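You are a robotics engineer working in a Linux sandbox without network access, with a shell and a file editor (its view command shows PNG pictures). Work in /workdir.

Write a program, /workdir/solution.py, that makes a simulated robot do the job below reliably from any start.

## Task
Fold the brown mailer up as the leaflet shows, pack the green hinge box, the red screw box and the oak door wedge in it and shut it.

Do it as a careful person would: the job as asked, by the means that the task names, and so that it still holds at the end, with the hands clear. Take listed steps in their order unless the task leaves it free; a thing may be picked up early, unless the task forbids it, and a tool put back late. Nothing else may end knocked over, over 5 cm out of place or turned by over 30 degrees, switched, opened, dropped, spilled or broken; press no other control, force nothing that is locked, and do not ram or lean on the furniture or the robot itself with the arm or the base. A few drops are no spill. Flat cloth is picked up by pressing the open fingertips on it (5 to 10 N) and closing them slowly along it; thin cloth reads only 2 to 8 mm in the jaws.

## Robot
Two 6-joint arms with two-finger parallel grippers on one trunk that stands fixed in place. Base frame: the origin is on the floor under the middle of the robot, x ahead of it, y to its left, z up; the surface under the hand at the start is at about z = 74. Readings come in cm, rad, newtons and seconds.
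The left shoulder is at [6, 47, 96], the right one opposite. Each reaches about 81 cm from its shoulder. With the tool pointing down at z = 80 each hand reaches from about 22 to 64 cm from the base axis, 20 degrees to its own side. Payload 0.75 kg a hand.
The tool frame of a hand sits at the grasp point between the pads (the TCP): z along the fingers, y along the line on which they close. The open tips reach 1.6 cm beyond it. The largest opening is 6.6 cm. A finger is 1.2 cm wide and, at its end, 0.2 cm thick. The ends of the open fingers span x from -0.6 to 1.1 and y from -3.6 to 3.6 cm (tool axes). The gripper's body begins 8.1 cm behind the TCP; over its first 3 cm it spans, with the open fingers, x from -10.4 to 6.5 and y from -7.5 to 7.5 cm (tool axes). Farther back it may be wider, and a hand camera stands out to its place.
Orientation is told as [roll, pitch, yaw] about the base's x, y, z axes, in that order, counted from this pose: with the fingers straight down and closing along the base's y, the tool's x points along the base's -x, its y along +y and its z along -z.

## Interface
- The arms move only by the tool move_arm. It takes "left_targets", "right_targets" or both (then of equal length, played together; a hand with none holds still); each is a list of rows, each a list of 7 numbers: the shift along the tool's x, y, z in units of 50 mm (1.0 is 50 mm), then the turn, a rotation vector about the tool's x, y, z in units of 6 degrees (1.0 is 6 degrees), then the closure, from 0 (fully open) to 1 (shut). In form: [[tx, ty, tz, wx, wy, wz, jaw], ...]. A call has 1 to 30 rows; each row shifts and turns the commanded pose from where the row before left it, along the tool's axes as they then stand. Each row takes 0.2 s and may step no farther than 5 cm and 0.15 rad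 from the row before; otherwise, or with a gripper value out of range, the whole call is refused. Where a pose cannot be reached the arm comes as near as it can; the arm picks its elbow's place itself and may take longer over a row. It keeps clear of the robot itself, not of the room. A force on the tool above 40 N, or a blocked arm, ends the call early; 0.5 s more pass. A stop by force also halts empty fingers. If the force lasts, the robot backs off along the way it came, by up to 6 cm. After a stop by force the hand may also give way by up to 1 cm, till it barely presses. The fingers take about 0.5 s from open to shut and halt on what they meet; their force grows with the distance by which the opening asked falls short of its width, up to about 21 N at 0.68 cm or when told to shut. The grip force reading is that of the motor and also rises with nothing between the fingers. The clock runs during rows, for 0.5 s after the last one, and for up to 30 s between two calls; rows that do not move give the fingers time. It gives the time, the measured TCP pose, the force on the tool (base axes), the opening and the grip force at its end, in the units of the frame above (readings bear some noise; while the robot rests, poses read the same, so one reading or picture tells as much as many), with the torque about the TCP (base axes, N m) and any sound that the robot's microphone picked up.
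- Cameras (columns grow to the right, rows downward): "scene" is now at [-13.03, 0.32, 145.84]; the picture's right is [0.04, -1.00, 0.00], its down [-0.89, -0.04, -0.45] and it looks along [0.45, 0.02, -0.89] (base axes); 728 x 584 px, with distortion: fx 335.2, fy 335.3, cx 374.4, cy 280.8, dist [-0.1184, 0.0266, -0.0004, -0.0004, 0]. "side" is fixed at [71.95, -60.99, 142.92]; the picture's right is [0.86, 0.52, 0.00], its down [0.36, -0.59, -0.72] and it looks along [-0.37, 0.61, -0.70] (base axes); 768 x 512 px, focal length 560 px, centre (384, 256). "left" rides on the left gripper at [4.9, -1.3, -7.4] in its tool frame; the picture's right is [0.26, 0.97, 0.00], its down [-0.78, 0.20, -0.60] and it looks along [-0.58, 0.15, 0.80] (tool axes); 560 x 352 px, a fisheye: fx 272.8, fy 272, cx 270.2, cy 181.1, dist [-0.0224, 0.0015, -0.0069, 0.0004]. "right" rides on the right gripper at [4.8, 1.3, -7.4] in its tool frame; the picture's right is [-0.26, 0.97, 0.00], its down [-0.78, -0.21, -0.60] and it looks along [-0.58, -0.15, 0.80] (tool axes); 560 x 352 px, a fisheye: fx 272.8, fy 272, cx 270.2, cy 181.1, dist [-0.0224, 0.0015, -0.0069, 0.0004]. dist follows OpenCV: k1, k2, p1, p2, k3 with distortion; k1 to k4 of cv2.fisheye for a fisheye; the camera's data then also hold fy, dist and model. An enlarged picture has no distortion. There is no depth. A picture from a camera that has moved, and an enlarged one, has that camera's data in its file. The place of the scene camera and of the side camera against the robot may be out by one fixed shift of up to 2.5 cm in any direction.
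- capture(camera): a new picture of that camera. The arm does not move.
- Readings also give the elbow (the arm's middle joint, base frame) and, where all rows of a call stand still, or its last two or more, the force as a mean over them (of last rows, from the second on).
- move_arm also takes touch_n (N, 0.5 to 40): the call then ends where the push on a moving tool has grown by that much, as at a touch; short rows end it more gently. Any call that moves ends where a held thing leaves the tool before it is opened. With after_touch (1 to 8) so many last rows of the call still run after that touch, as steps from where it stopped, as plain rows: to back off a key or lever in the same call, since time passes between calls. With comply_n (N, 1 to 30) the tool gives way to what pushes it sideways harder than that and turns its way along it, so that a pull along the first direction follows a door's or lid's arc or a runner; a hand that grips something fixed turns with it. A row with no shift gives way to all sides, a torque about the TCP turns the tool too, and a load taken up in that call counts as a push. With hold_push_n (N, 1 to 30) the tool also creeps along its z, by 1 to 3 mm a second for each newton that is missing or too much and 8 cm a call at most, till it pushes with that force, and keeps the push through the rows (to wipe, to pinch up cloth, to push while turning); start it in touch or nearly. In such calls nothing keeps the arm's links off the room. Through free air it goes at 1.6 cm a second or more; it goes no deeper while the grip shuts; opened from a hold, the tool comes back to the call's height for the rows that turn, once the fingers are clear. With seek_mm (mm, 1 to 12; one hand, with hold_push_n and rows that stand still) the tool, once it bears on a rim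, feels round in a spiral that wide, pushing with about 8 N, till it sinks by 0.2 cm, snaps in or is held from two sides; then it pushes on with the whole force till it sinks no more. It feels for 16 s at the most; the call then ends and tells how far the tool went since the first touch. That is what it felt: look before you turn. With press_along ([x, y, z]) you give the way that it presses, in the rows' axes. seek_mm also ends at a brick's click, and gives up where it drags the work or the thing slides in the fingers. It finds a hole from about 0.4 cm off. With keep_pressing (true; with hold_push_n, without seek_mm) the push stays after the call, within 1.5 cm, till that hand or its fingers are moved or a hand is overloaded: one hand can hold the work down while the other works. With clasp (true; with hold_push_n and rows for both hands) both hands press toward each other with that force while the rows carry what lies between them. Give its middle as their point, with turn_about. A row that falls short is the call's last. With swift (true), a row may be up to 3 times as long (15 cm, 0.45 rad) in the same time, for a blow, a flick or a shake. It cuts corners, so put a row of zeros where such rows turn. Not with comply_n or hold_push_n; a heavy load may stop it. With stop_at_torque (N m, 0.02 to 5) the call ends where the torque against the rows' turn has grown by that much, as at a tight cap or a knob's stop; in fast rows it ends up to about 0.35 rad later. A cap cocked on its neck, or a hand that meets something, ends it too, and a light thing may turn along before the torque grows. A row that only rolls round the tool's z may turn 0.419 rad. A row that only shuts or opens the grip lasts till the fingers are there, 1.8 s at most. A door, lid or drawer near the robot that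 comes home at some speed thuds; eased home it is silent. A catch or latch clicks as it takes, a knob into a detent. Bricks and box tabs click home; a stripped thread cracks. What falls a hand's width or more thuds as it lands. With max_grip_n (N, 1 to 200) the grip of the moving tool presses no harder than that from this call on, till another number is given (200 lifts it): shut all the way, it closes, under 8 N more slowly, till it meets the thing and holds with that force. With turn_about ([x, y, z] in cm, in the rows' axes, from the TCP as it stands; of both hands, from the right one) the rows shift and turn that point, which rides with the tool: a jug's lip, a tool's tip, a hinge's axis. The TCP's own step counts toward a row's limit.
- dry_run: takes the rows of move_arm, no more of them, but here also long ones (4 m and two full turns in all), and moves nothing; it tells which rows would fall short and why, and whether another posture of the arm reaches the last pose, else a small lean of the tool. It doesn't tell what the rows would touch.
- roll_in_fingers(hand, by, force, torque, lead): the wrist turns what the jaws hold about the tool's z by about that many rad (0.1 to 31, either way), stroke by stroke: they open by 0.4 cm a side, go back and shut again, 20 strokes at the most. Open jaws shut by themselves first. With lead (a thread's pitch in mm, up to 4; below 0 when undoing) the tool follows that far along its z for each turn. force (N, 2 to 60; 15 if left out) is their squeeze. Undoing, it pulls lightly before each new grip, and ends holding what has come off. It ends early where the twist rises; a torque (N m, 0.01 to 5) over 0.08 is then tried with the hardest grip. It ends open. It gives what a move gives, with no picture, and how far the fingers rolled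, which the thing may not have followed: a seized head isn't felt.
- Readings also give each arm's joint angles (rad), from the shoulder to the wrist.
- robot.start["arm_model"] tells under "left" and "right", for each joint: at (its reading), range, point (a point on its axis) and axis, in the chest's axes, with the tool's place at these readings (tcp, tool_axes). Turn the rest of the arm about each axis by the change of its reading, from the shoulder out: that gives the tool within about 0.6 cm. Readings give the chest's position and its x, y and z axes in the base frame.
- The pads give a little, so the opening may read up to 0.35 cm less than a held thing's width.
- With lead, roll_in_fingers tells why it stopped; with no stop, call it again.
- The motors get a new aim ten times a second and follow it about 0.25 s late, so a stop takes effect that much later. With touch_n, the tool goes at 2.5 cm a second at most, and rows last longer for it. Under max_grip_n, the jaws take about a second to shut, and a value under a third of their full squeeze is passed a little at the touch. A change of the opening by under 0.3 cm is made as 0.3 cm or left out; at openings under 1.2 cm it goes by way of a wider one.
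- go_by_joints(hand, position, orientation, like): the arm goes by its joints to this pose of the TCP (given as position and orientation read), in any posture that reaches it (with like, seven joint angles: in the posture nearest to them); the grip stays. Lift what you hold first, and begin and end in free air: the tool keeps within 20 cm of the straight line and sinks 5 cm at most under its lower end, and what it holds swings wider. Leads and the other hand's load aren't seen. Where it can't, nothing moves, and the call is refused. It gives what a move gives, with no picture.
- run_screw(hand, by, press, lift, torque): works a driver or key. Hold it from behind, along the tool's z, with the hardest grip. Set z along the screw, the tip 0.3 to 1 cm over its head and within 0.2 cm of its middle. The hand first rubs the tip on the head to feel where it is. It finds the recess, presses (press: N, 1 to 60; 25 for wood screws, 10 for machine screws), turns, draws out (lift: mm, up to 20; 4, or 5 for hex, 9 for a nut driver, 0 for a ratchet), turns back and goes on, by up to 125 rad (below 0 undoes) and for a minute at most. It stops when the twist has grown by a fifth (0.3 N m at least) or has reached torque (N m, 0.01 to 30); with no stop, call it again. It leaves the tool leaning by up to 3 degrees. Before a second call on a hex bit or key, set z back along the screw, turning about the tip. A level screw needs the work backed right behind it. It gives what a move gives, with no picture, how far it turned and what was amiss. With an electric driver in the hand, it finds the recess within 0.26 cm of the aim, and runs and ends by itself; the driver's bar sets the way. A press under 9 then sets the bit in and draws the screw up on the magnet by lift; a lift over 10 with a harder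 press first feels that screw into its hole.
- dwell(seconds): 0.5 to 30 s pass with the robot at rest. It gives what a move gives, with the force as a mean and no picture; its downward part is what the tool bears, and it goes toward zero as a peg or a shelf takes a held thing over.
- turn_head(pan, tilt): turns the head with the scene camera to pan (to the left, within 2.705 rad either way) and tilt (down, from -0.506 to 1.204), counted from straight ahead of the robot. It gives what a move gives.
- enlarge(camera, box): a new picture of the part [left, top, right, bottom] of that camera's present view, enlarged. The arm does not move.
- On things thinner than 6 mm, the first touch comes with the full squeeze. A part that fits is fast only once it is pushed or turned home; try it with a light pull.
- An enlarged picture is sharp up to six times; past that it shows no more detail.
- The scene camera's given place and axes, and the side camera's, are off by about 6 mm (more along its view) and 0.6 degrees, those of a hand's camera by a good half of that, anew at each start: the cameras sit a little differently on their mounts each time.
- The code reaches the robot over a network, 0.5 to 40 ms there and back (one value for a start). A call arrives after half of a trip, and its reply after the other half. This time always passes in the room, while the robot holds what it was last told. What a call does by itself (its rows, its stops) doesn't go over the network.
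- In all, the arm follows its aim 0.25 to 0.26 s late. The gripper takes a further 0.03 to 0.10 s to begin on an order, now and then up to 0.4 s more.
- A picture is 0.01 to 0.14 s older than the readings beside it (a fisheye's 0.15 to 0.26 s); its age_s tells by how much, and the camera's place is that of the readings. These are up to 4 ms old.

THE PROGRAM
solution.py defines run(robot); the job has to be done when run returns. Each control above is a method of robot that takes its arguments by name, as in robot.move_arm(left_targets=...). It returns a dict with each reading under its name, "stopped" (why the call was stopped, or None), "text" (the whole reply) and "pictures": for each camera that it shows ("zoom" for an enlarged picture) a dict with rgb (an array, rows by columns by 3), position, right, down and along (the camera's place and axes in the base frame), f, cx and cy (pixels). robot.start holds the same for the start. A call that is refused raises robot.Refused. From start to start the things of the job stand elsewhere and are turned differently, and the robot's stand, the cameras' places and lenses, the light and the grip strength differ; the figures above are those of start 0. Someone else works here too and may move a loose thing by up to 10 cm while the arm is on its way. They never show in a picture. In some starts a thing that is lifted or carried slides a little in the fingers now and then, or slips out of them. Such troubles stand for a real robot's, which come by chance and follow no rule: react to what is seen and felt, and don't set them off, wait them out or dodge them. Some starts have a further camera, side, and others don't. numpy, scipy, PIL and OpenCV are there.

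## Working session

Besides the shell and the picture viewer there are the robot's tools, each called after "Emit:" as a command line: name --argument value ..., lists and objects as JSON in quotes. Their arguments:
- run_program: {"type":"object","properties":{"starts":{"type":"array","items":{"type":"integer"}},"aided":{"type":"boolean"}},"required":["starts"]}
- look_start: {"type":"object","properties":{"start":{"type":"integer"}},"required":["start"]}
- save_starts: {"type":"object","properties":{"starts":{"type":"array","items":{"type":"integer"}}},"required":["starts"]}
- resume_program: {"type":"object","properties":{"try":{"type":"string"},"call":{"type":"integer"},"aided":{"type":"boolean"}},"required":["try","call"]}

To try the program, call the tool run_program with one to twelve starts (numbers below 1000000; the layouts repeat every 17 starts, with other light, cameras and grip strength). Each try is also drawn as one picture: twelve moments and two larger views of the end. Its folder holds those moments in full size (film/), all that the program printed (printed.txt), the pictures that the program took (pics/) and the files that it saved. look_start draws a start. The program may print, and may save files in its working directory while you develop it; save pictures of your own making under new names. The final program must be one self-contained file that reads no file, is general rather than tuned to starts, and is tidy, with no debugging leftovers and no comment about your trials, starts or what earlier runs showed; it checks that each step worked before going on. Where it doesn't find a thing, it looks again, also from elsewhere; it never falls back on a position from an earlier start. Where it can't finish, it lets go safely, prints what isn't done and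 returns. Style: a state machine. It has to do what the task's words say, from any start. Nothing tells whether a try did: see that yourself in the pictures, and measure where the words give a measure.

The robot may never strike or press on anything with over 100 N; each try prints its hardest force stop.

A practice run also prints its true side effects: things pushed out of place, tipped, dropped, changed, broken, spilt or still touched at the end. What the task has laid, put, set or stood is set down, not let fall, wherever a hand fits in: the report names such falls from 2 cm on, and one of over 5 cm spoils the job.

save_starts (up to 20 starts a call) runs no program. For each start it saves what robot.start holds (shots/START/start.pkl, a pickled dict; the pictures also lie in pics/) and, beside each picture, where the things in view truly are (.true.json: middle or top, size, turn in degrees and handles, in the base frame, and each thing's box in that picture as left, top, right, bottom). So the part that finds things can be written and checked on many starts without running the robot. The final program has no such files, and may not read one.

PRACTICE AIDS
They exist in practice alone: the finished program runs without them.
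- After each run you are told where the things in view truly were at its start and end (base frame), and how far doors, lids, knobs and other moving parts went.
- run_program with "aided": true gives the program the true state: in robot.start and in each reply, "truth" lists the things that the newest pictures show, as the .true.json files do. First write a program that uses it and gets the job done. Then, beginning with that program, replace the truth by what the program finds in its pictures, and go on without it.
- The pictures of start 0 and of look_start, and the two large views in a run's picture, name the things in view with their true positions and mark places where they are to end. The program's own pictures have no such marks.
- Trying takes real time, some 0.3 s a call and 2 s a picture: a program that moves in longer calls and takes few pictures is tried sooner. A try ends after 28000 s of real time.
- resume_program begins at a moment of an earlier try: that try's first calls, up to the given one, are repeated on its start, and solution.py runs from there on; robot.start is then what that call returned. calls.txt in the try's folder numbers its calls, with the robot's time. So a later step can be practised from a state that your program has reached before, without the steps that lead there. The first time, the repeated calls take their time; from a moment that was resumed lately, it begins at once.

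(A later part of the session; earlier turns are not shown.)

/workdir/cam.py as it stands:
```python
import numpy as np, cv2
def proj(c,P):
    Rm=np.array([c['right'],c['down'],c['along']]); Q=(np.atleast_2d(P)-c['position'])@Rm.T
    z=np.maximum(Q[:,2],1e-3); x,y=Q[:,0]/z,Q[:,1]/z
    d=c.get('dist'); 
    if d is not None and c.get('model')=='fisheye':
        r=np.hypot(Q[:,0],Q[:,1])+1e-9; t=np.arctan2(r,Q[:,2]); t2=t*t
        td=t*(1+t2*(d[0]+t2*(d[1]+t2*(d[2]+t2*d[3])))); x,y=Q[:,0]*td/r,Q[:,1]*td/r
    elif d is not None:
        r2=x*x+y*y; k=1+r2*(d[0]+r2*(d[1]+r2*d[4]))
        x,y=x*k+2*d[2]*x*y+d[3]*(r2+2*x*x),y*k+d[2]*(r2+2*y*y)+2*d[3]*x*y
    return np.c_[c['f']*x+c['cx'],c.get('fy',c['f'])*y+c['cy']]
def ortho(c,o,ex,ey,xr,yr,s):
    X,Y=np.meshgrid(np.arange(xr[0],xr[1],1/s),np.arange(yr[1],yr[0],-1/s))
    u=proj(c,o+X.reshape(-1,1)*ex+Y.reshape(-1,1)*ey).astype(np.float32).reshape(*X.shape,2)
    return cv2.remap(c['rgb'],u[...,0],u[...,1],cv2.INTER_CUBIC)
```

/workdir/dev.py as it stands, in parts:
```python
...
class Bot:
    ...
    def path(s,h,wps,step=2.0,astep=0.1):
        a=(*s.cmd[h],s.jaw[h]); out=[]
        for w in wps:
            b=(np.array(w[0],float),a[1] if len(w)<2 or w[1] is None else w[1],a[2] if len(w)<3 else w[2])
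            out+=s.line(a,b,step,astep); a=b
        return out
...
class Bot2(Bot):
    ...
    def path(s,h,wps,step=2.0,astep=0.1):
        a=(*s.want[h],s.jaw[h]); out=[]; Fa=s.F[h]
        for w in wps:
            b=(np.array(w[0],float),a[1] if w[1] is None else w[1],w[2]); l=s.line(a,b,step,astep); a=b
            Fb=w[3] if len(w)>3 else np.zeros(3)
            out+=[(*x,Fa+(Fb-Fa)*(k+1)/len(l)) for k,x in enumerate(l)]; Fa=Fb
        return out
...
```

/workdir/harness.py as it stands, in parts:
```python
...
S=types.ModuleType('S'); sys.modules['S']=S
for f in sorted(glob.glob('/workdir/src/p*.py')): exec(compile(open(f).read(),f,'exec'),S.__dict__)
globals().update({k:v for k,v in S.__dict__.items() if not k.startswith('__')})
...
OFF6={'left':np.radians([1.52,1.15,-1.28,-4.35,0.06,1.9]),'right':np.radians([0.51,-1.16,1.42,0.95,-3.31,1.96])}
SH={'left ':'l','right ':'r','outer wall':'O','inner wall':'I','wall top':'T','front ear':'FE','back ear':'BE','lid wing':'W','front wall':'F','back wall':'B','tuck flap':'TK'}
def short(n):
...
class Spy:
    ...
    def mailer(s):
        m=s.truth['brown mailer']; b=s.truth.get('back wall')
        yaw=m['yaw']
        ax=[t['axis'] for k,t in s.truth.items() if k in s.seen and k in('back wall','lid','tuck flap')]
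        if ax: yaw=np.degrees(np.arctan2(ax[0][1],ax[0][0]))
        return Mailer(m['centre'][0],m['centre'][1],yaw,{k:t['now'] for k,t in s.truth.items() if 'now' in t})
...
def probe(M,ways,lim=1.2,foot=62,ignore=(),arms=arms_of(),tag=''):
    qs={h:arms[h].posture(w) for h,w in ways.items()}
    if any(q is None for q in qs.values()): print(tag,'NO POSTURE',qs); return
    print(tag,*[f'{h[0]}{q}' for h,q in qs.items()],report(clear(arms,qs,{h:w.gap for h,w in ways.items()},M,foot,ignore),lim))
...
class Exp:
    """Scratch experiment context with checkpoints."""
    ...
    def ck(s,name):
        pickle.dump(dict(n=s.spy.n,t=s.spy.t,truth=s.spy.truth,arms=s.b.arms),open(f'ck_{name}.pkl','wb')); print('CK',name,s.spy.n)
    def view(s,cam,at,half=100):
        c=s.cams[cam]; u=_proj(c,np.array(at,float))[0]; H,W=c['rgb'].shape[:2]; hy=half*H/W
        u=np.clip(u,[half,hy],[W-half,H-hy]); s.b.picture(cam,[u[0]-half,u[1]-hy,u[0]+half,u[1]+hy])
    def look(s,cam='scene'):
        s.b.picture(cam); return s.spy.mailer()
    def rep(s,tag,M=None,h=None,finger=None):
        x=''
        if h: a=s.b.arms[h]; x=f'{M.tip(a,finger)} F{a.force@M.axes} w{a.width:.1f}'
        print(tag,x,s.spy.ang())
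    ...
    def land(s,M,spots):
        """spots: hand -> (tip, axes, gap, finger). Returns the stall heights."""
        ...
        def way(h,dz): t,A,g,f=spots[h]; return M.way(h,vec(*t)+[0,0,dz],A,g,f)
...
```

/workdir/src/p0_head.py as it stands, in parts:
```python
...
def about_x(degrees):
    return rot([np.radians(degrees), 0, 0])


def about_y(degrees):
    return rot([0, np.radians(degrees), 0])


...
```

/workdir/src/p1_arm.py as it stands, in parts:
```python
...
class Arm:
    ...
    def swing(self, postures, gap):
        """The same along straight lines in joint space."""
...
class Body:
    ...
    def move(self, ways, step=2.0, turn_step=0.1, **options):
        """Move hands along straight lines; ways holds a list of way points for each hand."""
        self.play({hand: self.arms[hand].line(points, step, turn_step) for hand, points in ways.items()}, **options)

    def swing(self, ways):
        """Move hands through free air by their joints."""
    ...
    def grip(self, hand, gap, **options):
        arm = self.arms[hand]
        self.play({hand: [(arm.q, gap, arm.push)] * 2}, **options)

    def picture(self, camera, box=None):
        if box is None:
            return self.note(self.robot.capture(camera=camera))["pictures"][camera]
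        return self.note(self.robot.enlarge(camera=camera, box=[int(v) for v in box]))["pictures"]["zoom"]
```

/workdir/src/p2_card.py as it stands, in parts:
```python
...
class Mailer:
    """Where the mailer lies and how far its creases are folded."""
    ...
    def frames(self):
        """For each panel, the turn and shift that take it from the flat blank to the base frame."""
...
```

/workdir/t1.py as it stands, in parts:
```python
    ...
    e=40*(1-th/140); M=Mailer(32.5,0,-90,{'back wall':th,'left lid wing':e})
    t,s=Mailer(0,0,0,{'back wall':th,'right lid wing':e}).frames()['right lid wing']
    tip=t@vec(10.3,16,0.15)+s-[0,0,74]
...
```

```bash
cd /workdir
cat >> harness.py <<'EOF'
    def flip(s,h,M,spot,hold,lift):
        pass
EOF
cat > solution.py <<'EOF'
import sys; sys.path.insert(0,'/workdir')
from harness import *
def run(robot):
    e=Exp(robot,(19,'dragged')); b=e.b; L,R=LEFT,RIGHT; M=e.spy.mailer()
    H=aim(150,65); out=(1,0,0); Y=18.3; r=5.17; A=aim(180,78,90); F=13
    b.swing({R:[M.way(R,(1,18,6),H,4)],L:[M.way(L,(15,Y,6),A,6.5,out)]})
    z=e.land(M,{R:((1,18,0.3),H,4,None),L:((14.7,Y,0),A,6.5,out)}); z0=z[L]; M0=M
    def hold(F): return M0.way(R,(1,18,z[R]),H,4,push=(-F*0.5,0,-18))
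    b.move({R:[hold(0)]}); M=e.spy.mailer()
    b.move({R:[hold(F/2),hold(F)],L:[M.way(L,(13.6,Y,z0),A,6.5,out,(-F/2,0,-2)),M.way(L,(13.6,Y,z0),A,6.5,out,(-F,0,0))]},step=0.4); e.rep('edge',M,L,out)
    for ts in ((3,7,12,18,24,30),(36,42,48,54,60)):
        Fs=[np.interp(t,[20,60],[F,6]) for t in ts]
        b.move({R:[hold(f*cos(t)) for t,f in zip(ts,Fs)],L:[M.way(L,(WING_X+r*cos(t),Y,z0+r*sin(t)),A,6.5,out,vec(-cos(t),0,-sin(t))*f) for t,f in zip(ts,Fs)]},step=0.7); e.rep(ts[-1],M,L,out)
    b.move({R:[hold(0)],L:[M.way(L,(11.5,Y,5),A,6.5,out),M.way(L,(14.5,Y,8),A,6.5,out)]},step=1); e.rep('off',M,L,out); e.ck('wing')
    A=aim(180,40,-90); Y=15.7
    b.swing({L:[M.way(L,(19,Y,7),A,5,out)]}); M=e.spy.mailer()
    b.move({L:[M.way(L,(15,Y,0.7),A,5,out),M.way(L,(13,Y,0.6),A,5,out)]},step=1.5)
    b.move({L:[M.way(L,(10.6,Y,0.8),A,5,out)]},step=0.7); e.rep('under',M,L,out)
    b.move({L:[M.way(L,(10.5,Y,1.5),A,0,out)]},step=0.15); b.grip(L,0); e.rep('pinch',M,L)
    b.picture(L); e.ck('pinch')
    H=aim(180,70)
    b.move({R:[M0.way(R,(1,18,5),aim(150,65),4)]}); b.swing({R:[M.way(R,(6,-2.5,5),H,4)]}); e.hold(M,R,(6,-2.5,0.3),H,4,18); e.look(); e.rep('held',M,L); e.ck('held')
    def at(th):
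        w=np.interp(th,[0,110],[40,5]); t,s=Mailer(0,0,0,{'back wall':th,'right lid wing':w}).frames()['right lid wing']
        return M.way(L,t@vec(11.0,Y,0.15)+s-[0,0,74],t@aim(180+np.interp(th,[0,140],[0,25]),0,-90),0)
    for a,c in ((0,30),(30,60),(60,90),(90,105)):
        b.move({L:[at(t) for t in np.arange(a+5,c+1,5)]},step=1.2,turn_step=0.12); e.rep(c,M,L)
    e.view('side',M.origin+[0,0,5],130)
    b.move({L:[at(t) for t in np.arange(100,54,-5)]},step=1.2,turn_step=0.12); e.rep('back',M,L); e.ck('half')
EOF
```

```text
(no output)
```

Emit:
resume_program --try "019_start6" --call 11 --aided true

```text
start 6: the program ran to its end; ended at 60 s after 27 calls; force stops 0; side effects: hp mailer is still touched; hp mailer left dust is still touched; picture: runs/020_start6/film.png
truly, at the start (base frame, cm): brown mailer middle [32.4, -5.9, 74.1], turned -98.0 degrees; green hinge box middle [24.9, 40.8, 74.9], turned -17.0 degrees; brown mailer inside top [32.8, -5.9, 74.3], turned -98.0 degrees; red screw box middle [28.6, -34.8, 74.9], turned -167.0 degrees; oak door wedge middle [42.0, -30.8, 74.9], turned 155.0 degrees; brown mailer right back ear middle [39.4, -18.7, 74.1], turned to 0.0 degrees (shut 90.0, open 0.0); brown mailer right lid wing middle [48.3, -18.9, 74.1], turned to 0.0 degrees (shut 90.0, open 0.0); brown mailer right wall top middle [30.2, -22.0, 74.1], turned to 0.0 degrees (shut 90.0, open 0.0); brown mailer left outer wall middle [34.1, 6.7, 74.1], turned to -0.0 degrees (shut 90.0, open 0.0); brown mailer right inner wall middle [29.7, -25.4, 74.1], turned to 0.0 degrees (shut 90.0, open 0.0); brown mailer left wall top middle [34.6, 10.2, 74.1], turned to 0.0 degrees (shut 90.0, open 0.0); brown mailer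 right outer wall middle [30.7, -18.5, 74.1], turned to -0.0 degrees (shut 90.0, open 0.0); brown mailer left inner wall middle [35.0, 13.6, 74.1], turned to 0.0 degrees (shut 90.0, open 0.0); brown mailer left back ear middle [42.6, 4.6, 74.1], turned to 0.0 degrees (shut 90.0, open 0.0); brown mailer left front ear middle [25.4, 6.9, 74.1], turned to -0.0 degrees (shut 90.0, open 0.0); brown mailer back wall middle [41.1, -7.1, 74.1], turned to -0.0 degrees (shut 90.0, open 0.0)
truly, at the end (base frame, cm): brown mailer middle [32.6, 0.5, 74.2], turned -88.0 degrees; green hinge box middle [24.9, 40.8, 74.9], turned -17.0 degrees; brown mailer inside top [33.0, 0.5, 74.3], turned -88.0 degrees; red screw box middle [28.6, -34.8, 74.9], turned -167.0 degrees; oak door wedge middle [42.0, -30.8, 74.9], turned 155.0 degrees; brown mailer left lid wing middle [44.2, 11.5, 84.2], turned to 22.0 degrees (shut 90.0, open 0.0); brown mailer right outer wall middle [33.0, -12.3, 74.2], turned to 1.0 degrees (shut 90.0, open 0.0); brown mailer left back ear middle [39.7, 12.5, 76.6], turned to 0.1 degrees (shut 90.0, open 0.0); brown mailer right front ear middle [24.3, -11.6, 74.2], turned to 1.4 degrees (shut 90.0, open 0.0); brown mailer right wall top middle [33.1, -15.8, 74.3], turned to 0.2 degrees (shut 90.0, open 0.0); brown mailer front wall middle [23.8, 0.2, 74.2], turned to 0.2 degrees (shut 90.0, open 0.0); brown mailer right back ear middle [40.5, -11.0, 76.5], turned to -1.5 degrees (shut 90.0, open 0.0); brown mailer back wall middle [40.2, 0.7, 76.7], turned to 51.9 degrees (shut 90.0, open 0.0); brown mailer lid middle [45.2, 0.9, 83.6], turned to 3.3 degrees (shut 90.0, open 0.0); brown mailer right inner wall middle [33.3, -19.2, 74.3], turned to 0.0 degrees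 (shut 90.0, open 0.0); brown mailer left outer wall middle [32.1, 13.2, 74.2], turned to -0.0 degrees (shut 90.0, open 0.0)
truly, parts that move: brown mailer right back ear turns from 90 (shut) to 0 (open) degrees: 0 at the start, -1.5 to 0.2 on the way, -1.5 at the end; brown mailer right lid wing turns from 90 (shut) to 0 (open) degrees: 0 at the start, 0 to 0.2 on the way, 0.2 at the end; brown mailer right wall top turns from 90 (shut) to 0 (open) degrees: 0 at the start, 0 to 0.2 on the way, 0.2 at the end; brown mailer left outer wall turns from 90 (shut) to 0 (open) degrees: -0 at the start, -0 to -0 on the way, -0 at the end; brown mailer right inner wall turns from 90 (shut) to 0 (open) degrees: 0 at the start, 0 to 0 on the way, 0 at the end; brown mailer left wall top turns from 90 (shut) to 0 (open) degrees: 0 at the start, 0 to 0.2 on the way, 0.2 at the end; brown mailer right outer wall turns from 90 (shut) to 0 (open) degrees: -0 at the start, -0 to 2.5 on the way, 1 at the end; brown mailer left inner wall turns from 90 (shut) to 0 (open) degrees: 0 at the start, 0 to 0.1 on the way, 0.1 at the end
  land right (1, 18, 0.3) err 0.30 d 0.1 F [-6.  -7.2  8.6]
  land left (14.7, 18.3, 0) err 0.01 d 0.5 F [-7.   5.4 13.4]
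edge [13.35 17.87  0.06] F[-17.16  -2.76   1.9 ] w6.6  |[32.9, 0.4, 74.2] -89 t0
30 [13.13 17.81  1.29] F[-9.45  2.49 -2.3 ] w6.6 lW=14 |[32.9, 0.4, 74.2] -89 t0
60 [12.1  17.82  3.25] F[-10.69  -9.59   3.6 ] w6.6 lW=38 |[32.9, 0.3, 74.2] -89 t0
off [14.54 17.83  7.35] F[ 5.55  7.69 -2.2 ] w6.6 lW=14 |[32.9, 0.3, 74.2] -89 t0
CK wing 20
under [10.76 15.76  0.54] F[-4.38 -3.81  1.5 ] w5.0 lW=24 |[32.9, 0.3, 74.2] -89 t0
pinch [10.   15.16  1.58] F[1.41 0.67 4.  ] w0.2 lW=37 |[32.9, 0.3, 74.2] -89 t0
CK pinch 26
  land right (6, -2.5, 0.3) err 0.26 d 0.1 F [ -5.1 -10.5  17.4]
held [ 9.94 15.14  1.6 ] F[1.31 0.47 4.4 ] w0.2 lW=37 |[32.8, 0.4, 74.1] -89 t0
CK held 32
30 [10.47 13.3   5.76] F[ 4.3   4.92 -6.9 ] w0.2 B=23 lW=29 lid=5 rFE=2 rO=2 |[32.6, 0.5, 74.4] -88 t2
60 [10.76  9.75  9.16] F[ 3.11  5.34 -7.5 ] w0.2 B=52 lW=19 lid=6 rFE=2 rO=2 |[32.4, 0.6, 74.5] -87 t2
90 [10.94  5.3  10.31] F[ 1.57  3.67 -6.  ] w0.2 B=80 lW=10 lid=8 rFE=2 rO=2 |[32.3, 0.6, 74.5] -86 t2
105 [11.26  3.46 10.1 ] F[-0.88  6.02 -4.2 ] w0.2 B=86 lW=6 lid=15 rFE=2 rO=2 |[32.0, 0.7, 74.4] -85 t1
back [10.74 10.09  8.39] F[-3.31 -5.43 -0.1 ] w0.2 B=52 lW=22 lid=3 |[32.6, 0.5, 74.2] -88 t0
CK half 38
```

```bash
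cd /workdir && cat > t1.py <<'EOF'
from harness import *
for cx in (32.5,37.5):
  print(cx)
  for th,X,r,w,b,lag,g in ((0,10.6,10.05,40,0,0,5),(20,10,10,30,3,0,3.5),(45,9,9.5,18,12,0,3),(70,8.2,8,8,25,0,3),(90,8.2,6.2,0,35,0,3),(105,8.4,5.6,0,40,8,3),(120,8.5,5.1,0,42,15,3),(140,8.6,4.6,0,45,25,3),(140,8.6,4.6,0,35,25,3)):
    M=Mailer(cx,0,-90,{'back wall':th,'left lid wing':15})
    tip=about_x(th)@vec(X,r,0)+[0,FLOOR_Y,0.1]+(th==0)*vec(0,0,0.7)
    A=about_x(th-lag)@about_y(-w)@aim(180+b,0,-90)
    probe(M,{LEFT:M.way(LEFT,tip,A,g,about_x(th)@vec(0,0,-1)),RIGHT:M.way(RIGHT,(6,-2.5,0.3) if th<100 else (16,0,0.3),aim(180,68),4)},tag=(th,b),foot=cx+29.5,lim=1.0)
EOF
python3 t1.py
```

```text
32.5
(0, 0) l[0.47 0.83 1.53 1.28 0.79 2.65] r[ 0.94  0.59  1.86  0.56  0.43 -1.11] l.finger/lW=-0.1
(20, 3) l[0.46 0.76 1.74 1.72 0.81 1.94] r[ 0.94  0.59  1.86  0.56  0.43 -1.11] l.finger/lW=-0.1
(45, 12) l[0.47 0.72 1.84 1.82 0.97 1.41] r[ 0.94  0.59  1.86  0.56  0.43 -1.11] l.finger/lW=0.1
(70, 25) l[0.52 0.64 1.91 1.71 0.92 1.05] r[ 0.94  0.59  1.86  0.56  0.43 -1.11] l.finger/lW=0.2 l.cube/lW=0.7
(90, 35) l[0.6  0.57 2.01 1.7  0.75 0.7 ] r[ 0.94  0.59  1.86  0.56  0.43 -1.11] l.cube/lW=0.1 l.finger/lW=0.3 l.finger/lBE=0.4 r.rail/lid=0.5 r.rail/rW=0.5 l.rail/lW=0.7 l.finger/lid=0.9
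(105, 40) l[0.68 0.52 2.09 1.83 0.6  0.52] r[ 0.71  0.48  2.1   0.79  0.41 -1.57] r.d405/rW=-0.1 l.finger/lBE=0.1 l.cube/lW=0.5 l.finger/lW=0.5 l.rail/lW=0.7 l.finger/lid=1.0
(120, 42) l[0.74 0.52 2.17 2.16 0.54 0.15] r[ 0.71  0.48  2.1   0.79  0.41 -1.57] l.finger/lBE=0.1 l.rail/lW=0.1 r.d405/rW=0.3 l.finger/lW=0.3 l.finger/B=0.9
(140, 45) l[ 0.84  0.55  2.24  2.64  0.55 -0.37] r[ 0.71  0.48  2.1   0.79  0.41 -1.57] l.finger/lW=-0.0 l.rail/lW=0.2 l.finger/lBE=0.3 l.finger/B=0.9
(140, 35) l[ 0.75  0.63  2.25  2.5   0.81 -0.34] r[ 0.71  0.48  2.1   0.79  0.41 -1.57] l.d405/table=-0.6 l.finger/lW=-0.1 l.finger/lBE=0.1 l.finger/B=1.0
37.5
(0, 0) l[0.43 0.95 1.26 1.14 0.88 2.81] r[ 0.85  0.66  1.72  0.51  0.53 -1.14] l.finger/lW=-0.1
(20, 3) l[0.42 0.86 1.51 1.56 0.83 2.12] r[ 0.85  0.66  1.72  0.51  0.53 -1.14] l.finger/lW=-0.1
(45, 12) l[0.42 0.81 1.62 1.69 0.98 1.57] r[ 0.85  0.66  1.72  0.51  0.53 -1.14] l.finger/lW=0.1
(70, 25) l[0.47 0.72 1.71 1.58 0.95 1.19] r[ 0.85  0.66  1.72  0.51  0.53 -1.14] l.finger/lW=0.2 l.cube/lW=0.7
(90, 35) l[0.53 0.65 1.82 1.54 0.78 0.85] r[ 0.85  0.66  1.72  0.51  0.53 -1.14] l.cube/lW=0.1 l.finger/lW=0.3 l.finger/lBE=0.4 r.rail/lid=0.5 r.rail/rW=0.5 l.rail/lW=0.7 l.finger/lid=0.9
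(105, 40) l[0.6  0.6  1.92 1.62 0.63 0.7 ] r[ 0.63  0.56  1.94  0.67  0.51 -1.51] r.d405/rW=-0.1 l.finger/lBE=0.1 l.cube/lW=0.5 l.finger/lW=0.5 l.rail/lW=0.7 l.finger/lid=1.0
(120, 42) l[0.65 0.58 2.01 1.91 0.54 0.35] r[ 0.63  0.56  1.94  0.67  0.51 -1.51] l.finger/lBE=0.1 l.rail/lW=0.1 r.d405/rW=0.3 l.finger/lW=0.3 l.finger/B=0.9
(140, 45) l[ 0.73  0.6   2.1   2.4   0.5  -0.2 ] r[ 0.63  0.56  1.94  0.67  0.51 -1.51] l.finger/lW=-0.0 l.rail/lW=0.2 l.finger/lBE=0.3 l.finger/B=0.9
(140, 35) l[ 0.65  0.68  2.1   2.31  0.75 -0.21] r[ 0.63  0.56  1.94  0.67  0.51 -1.51] l.d405/table=-0.6 l.finger/lW=-0.1 l.finger/lBE=0.1 l.finger/B=1.0
```

```bash
cd /workdir && cat src/p0_head.py src/p1_arm.py
```

```text
"""Fold a roll-end mailer, pack three things in it and shut it, with two arms.

Lengths are in cm, forces in N, angles in degrees unless they are joint angles.
The mailer's own frame has its origin under the middle of its floor, X along
its long side, Y toward the lid and z up from the table.
"""
from collections import namedtuple

import cv2
import numpy as np
from scipy.ndimage import map_coordinates
from scipy.optimize import least_squares
from scipy.spatial.transform import Rotation

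LEFT, RIGHT = "left", "right"
HANDS = (LEFT, RIGHT)
OTHER = {LEFT: RIGHT, RIGHT: LEFT}
SIGN = {LEFT: -1, RIGHT: 1}
TABLE_Z = 74.0


class Trouble(Exception):
    """A step did not come out as it should."""


# --------------------------------------------------------------------------
# Geometry
# --------------------------------------------------------------------------

def vec(*values):
    return np.array(values, float)


def unit(v):
    return np.asarray(v, float) / np.linalg.norm(v)


def sin(degrees):
    return np.sin(np.radians(degrees))


def cos(degrees):
    return np.cos(np.radians(degrees))


def wrap(degrees, period=360):
    return (degrees + period / 2) % period - period / 2


def rot(rotvec):
    """Rotation matrix of a rotation vector in radians."""
    angle = np.linalg.norm(rotvec)
    if angle < 1e-12:
        return np.eye(3)
    x, y, z = np.asarray(rotvec, float) / angle
    cross = np.array([[0, -z, y], [z, 0, -x], [-y, x, 0]])
    return np.eye(3) + np.sin(angle) * cross + (1 - np.cos(angle)) * cross @ cross


def unrot(matrix):
    return Rotation.from_matrix(matrix).as_rotvec()


def about_x(degrees):
    return rot([np.radians(degrees), 0, 0])


def about_y(degrees):
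    return rot([0, np.radians(degrees), 0])


def about_z(degrees):
    return rot([0, 0, np.radians(degrees)])


def aim(azimuth, pitch, roll=0):
    """Tool axes for fingers that point along an azimuth and down by a pitch.

    With no roll the jaws close along a level line.
    """
    level = np.array([[0, 0, 1], [0, 1, 0], [-1, 0, 0]], float)
    return about_z(azimuth) @ about_y(pitch) @ level @ about_z(roll)
# --------------------------------------------------------------------------
# Arms
# --------------------------------------------------------------------------

JOINTS = [0, 1, 3, 4, 5, 6]
FULL_GAP = 6.59
TIP = 1.6
JOINT_SLACK = vec(3, 12, 9, 4, 4, 7) / 1000       # rad that friction leaves undone
JOINT_STIFFNESS = vec(75, 220, 150, 25, 100, 15)  # N m per rad
USUAL_POSTURE = vec(0.8, 0.5, 1.6, 0, 0.9, 0)
NO_PUSH = np.zeros(3)

# Where the TCP is to be, the opening of the jaws and the force that the tool is to exert.
Way = namedtuple("Way", "p R gap push")


class Arm:
    """One arm's kinematics, its calibration and what it was last told."""

    def __init__(self, name, start):
        model, chest = start["arm_model"][name], np.array(start["chest position"])
        self.name = name
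        self.q_zero = np.array(model["at"])[JOINTS]
        self.points = np.array(model["point"])[JOINTS] + chest
        self.axes = np.array([unit(model["axis"][j]) for j in JOINTS])
        self.limits = np.array(model["range"])[JOINTS]
        self.tcp = np.array(model["tcp"]) + chest
        self.tool = Rotation.from_matrix(np.array(model["tool_axes"]).T).as_matrix()
        self.offset, self.gain, self.shift = np.zeros(6), np.zeros(6), np.zeros(3)
        self.gap = FULL_GAP
        self.read(start)
        self.restart()

    def read(self, reply):
        name = self.name
        self.q_read = np.array(reply[name + "_joint angles"])[JOINTS]
        turn = Rotation.from_euler("xyz", reply[name + "_orientation"]).as_matrix()
        self.pose_read = np.array(reply[name + "_position"]), turn @ np.diag([-1.0, 1, -1])
        self.width = reply[name + "_grip_width"]
        self.force = np.array(reply[name + "_contact_force"])

    def restart(self):
        """Take the measured pose as the commanded one, as the robot does after a stop."""
        self.command = self.pose_read
        self.q = self.true_joints(self.q_read)
        self.slack = np.zeros(6)
        self.push = NO_PUSH

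    def true_joints(self, q):
        return q + self.offset + self.gain * (q - USUAL_POSTURE)

    def read_joints(self, q):
        return (q - self.offset + self.gain * USUAL_POSTURE) / (1 + self.gain)

    def chain(self, q):
        """TCP, tool axes, Jacobian and joint places by the robot's own model."""
        turn, shift, axes, places = np.eye(3), np.zeros(3), [], []
        for axis, point, angle in zip(self.axes, self.points, q - self.q_zero):
            axes.append(turn @ axis)
            places.append(turn @ point + shift)
            step = rot(axis * angle)
            shift, turn = shift + turn @ (point - step @ point), turn @ step
        p, axes, places = turn @ self.tcp + shift, np.array(axes), np.array(places)
        return p, turn @ self.tool, np.vstack([np.cross(axes, p - places).T, axes.T]), places

    def pose(self, q=None):
        """The true pose of the TCP at the given joint angles, or as it stands."""
        p, R = self.chain(self.true_joints(self.q_read) if q is None else q)[:2]
        return p + self.shift, R

    def solve(self, way, q, rounds=30):
        """Joint angles near q that reach a way point, or None."""
        weight = vec(1, 1, 1, 20, 20, 20)
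        low, high = self.limits.T + self.offset + vec(0.02, -0.02)[:, None]
        for _ in range(rounds):
            p, R, jacobian, _ = self.chain(q)
            miss = np.r_[way.p - self.shift - p, unrot(way.R @ R.T)] * weight
            if np.abs(miss).max() < 3e-3:
                break
            jacobian = jacobian * weight[:, None]
            step = np.linalg.solve(jacobian.T @ jacobian + 0.05 * np.eye(6), jacobian.T @ miss)
            q = np.clip(q + step * min(1, 0.4 / np.abs(step).max()), low, high)
        return q if np.linalg.norm(miss) < 0.1 else None

    def posture(self, way):
        """Joint angles for a way point with the wrist bent the usual way, or None."""
        found = []
        for roll in (0, 1.4, -1.4):
            for spin in (0, 2, -2):
                q = self.solve(way, vec(0.8, 0.4, 1.7, roll, 0.9, spin), 50)
                if q is not None and q[4] > 0.1:
                    found.append(q)
            if found:
                return min(found, key=lambda q: abs(q[3]))
        return None

    def line(self, ways, step, turn_step):
        """Joint angles, opening and push along straight lines through way points."""
        last, q, out = Way(*self.pose(self.q), self.gap, self.push), self.q, []
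        for way in ways:
            turn = unrot(way.R @ last.R.T)
            count = max(1, int(np.ceil(max(np.linalg.norm(way.p - last.p) / step,
                                           np.linalg.norm(turn) / turn_step))))
            for part in np.arange(1, count + 1) / count:
                q = self.solve(Way(last.p + (way.p - last.p) * part, rot(turn * part) @ last.R, 0, 0), q)
                if q is None:
                    raise Trouble(f"the {self.name} hand cannot reach {np.round(way.p)}")
                out.append((q, last.gap + (way.gap - last.gap) * part, last.push + (way.push - last.push) * part))
            last = way
        return out

    def swing(self, postures, gap):
        """The same along straight lines in joint space."""
        out, last = [], self.q
        for goal in postures:
            count = max(1, int(np.abs(goal - last).max() / 0.14))
            while True:
                qs = np.linspace(last, goal, count + 1)
                poses = [self.pose(q) for q in qs]
                if all(np.linalg.norm(a[0] - b[0]) < 3.8 and np.linalg.norm(unrot(a[1] @ b[1].T)) < 0.12
                       for a, b in zip(poses, poses[1:])):
                    break
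                count += 1 + count // 6
            out += [(q, gap, NO_PUSH) for q in qs[1:]]
            last = goal
        return out

    def rows(self, q, gap, push, last):
        """Rows of move_arm that bring the true joints to q, allowing for friction and the push."""
        self.slack = np.clip(self.slack + 2 * (q - self.q), -JOINT_SLACK, JOINT_SLACK)
        self.q, self.push = q, push
        if last or abs(gap - self.gap) > 0.35:
            self.gap = gap
        give = self.chain(q)[2][:3].T @ push / 100 / JOINT_STIFFNESS
        p, R = self.chain(self.read_joints(q) + self.slack + give)[:2]
        p0, R0 = self.command
        shift, turn = R0.T @ (p - p0), unrot(R0.T @ R)
        self.command = p, R
        count = int(max(np.linalg.norm(shift) / 4.9, np.linalg.norm(turn) / 0.148)) + 1
        closure = float(np.clip(1 - self.gap / FULL_GAP, 0, 1))
        return [[*(rot(-turn * k / count) @ shift / count / 5).tolist(),
                 *(np.degrees(turn) / count / 6).tolist(), closure] for k in range(count)]


class Body:
    """Both arms and the cameras."""

    def __init__(self, robot):
        self.robot = robot
        self.arms = {hand: Arm(hand, robot.start) for hand in HANDS}

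    def note(self, reply):
        for arm in self.arms.values():
            if arm.name + "_joint angles" in reply:
                arm.read(reply)
        return reply

    def play(self, paths, **options):
        """Play joint paths of one or both arms together; a stop is trouble."""
        length = max(len(path) for path in paths.values())
        rows = {hand: [] for hand in paths}
        for k in range(length):
            new = {hand: self.arms[hand].rows(*path[min(k, len(path) - 1)], k >= len(path) - 1)
                   for hand, path in paths.items()}
            count = max(len(part) for part in new.values())
            for hand, part in new.items():
                rows[hand] += part + [[0.0] * 6 + part[-1][6:]] * (count - len(part))
        for k in range(0, len(rows[hand]), 30):
            reply = self.note(self.robot.move_arm(**{h + "_targets": r[k:k + 30] for h, r in rows.items()}, **options))
            short = [hand for hand in paths if any(hand in key and "reach" in key for key in reply)]
            if reply["stopped"] or short:
                for hand in HANDS if reply["stopped"] else paths:
                    self.arms[hand].restart()
                raise Trouble(reply["stopped"] or f"the {short[0]} hand fell short")

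    def move(self, ways, step=2.0, turn_step=0.1, **options):
        """Move hands along straight lines; ways holds a list of way points for each hand."""
        self.play({hand: self.arms[hand].line(points, step, turn_step) for hand, points in ways.items()}, **options)

    def swing(self, ways):
        """Move hands through free air by their joints."""
        paths = {}
        for hand, points in ways.items():
            postures = [self.arms[hand].posture(way) for way in points]
            if any(q is None for q in postures):
                raise Trouble(f"the {hand} arm has no posture for the next step")
            paths[hand] = self.arms[hand].swing(postures, points[-1].gap)
        self.play(paths)

    def grip(self, hand, gap, **options):
        arm = self.arms[hand]
        self.play({hand: [(arm.q, gap, arm.push)] * 2}, **options)

    def picture(self, camera, box=None):
        if box is None:
            return self.note(self.robot.capture(camera=camera))["pictures"][camera]
        return self.note(self.robot.enlarge(camera=camera, box=[int(v) for v in box]))["pictures"]["zoom"]
```

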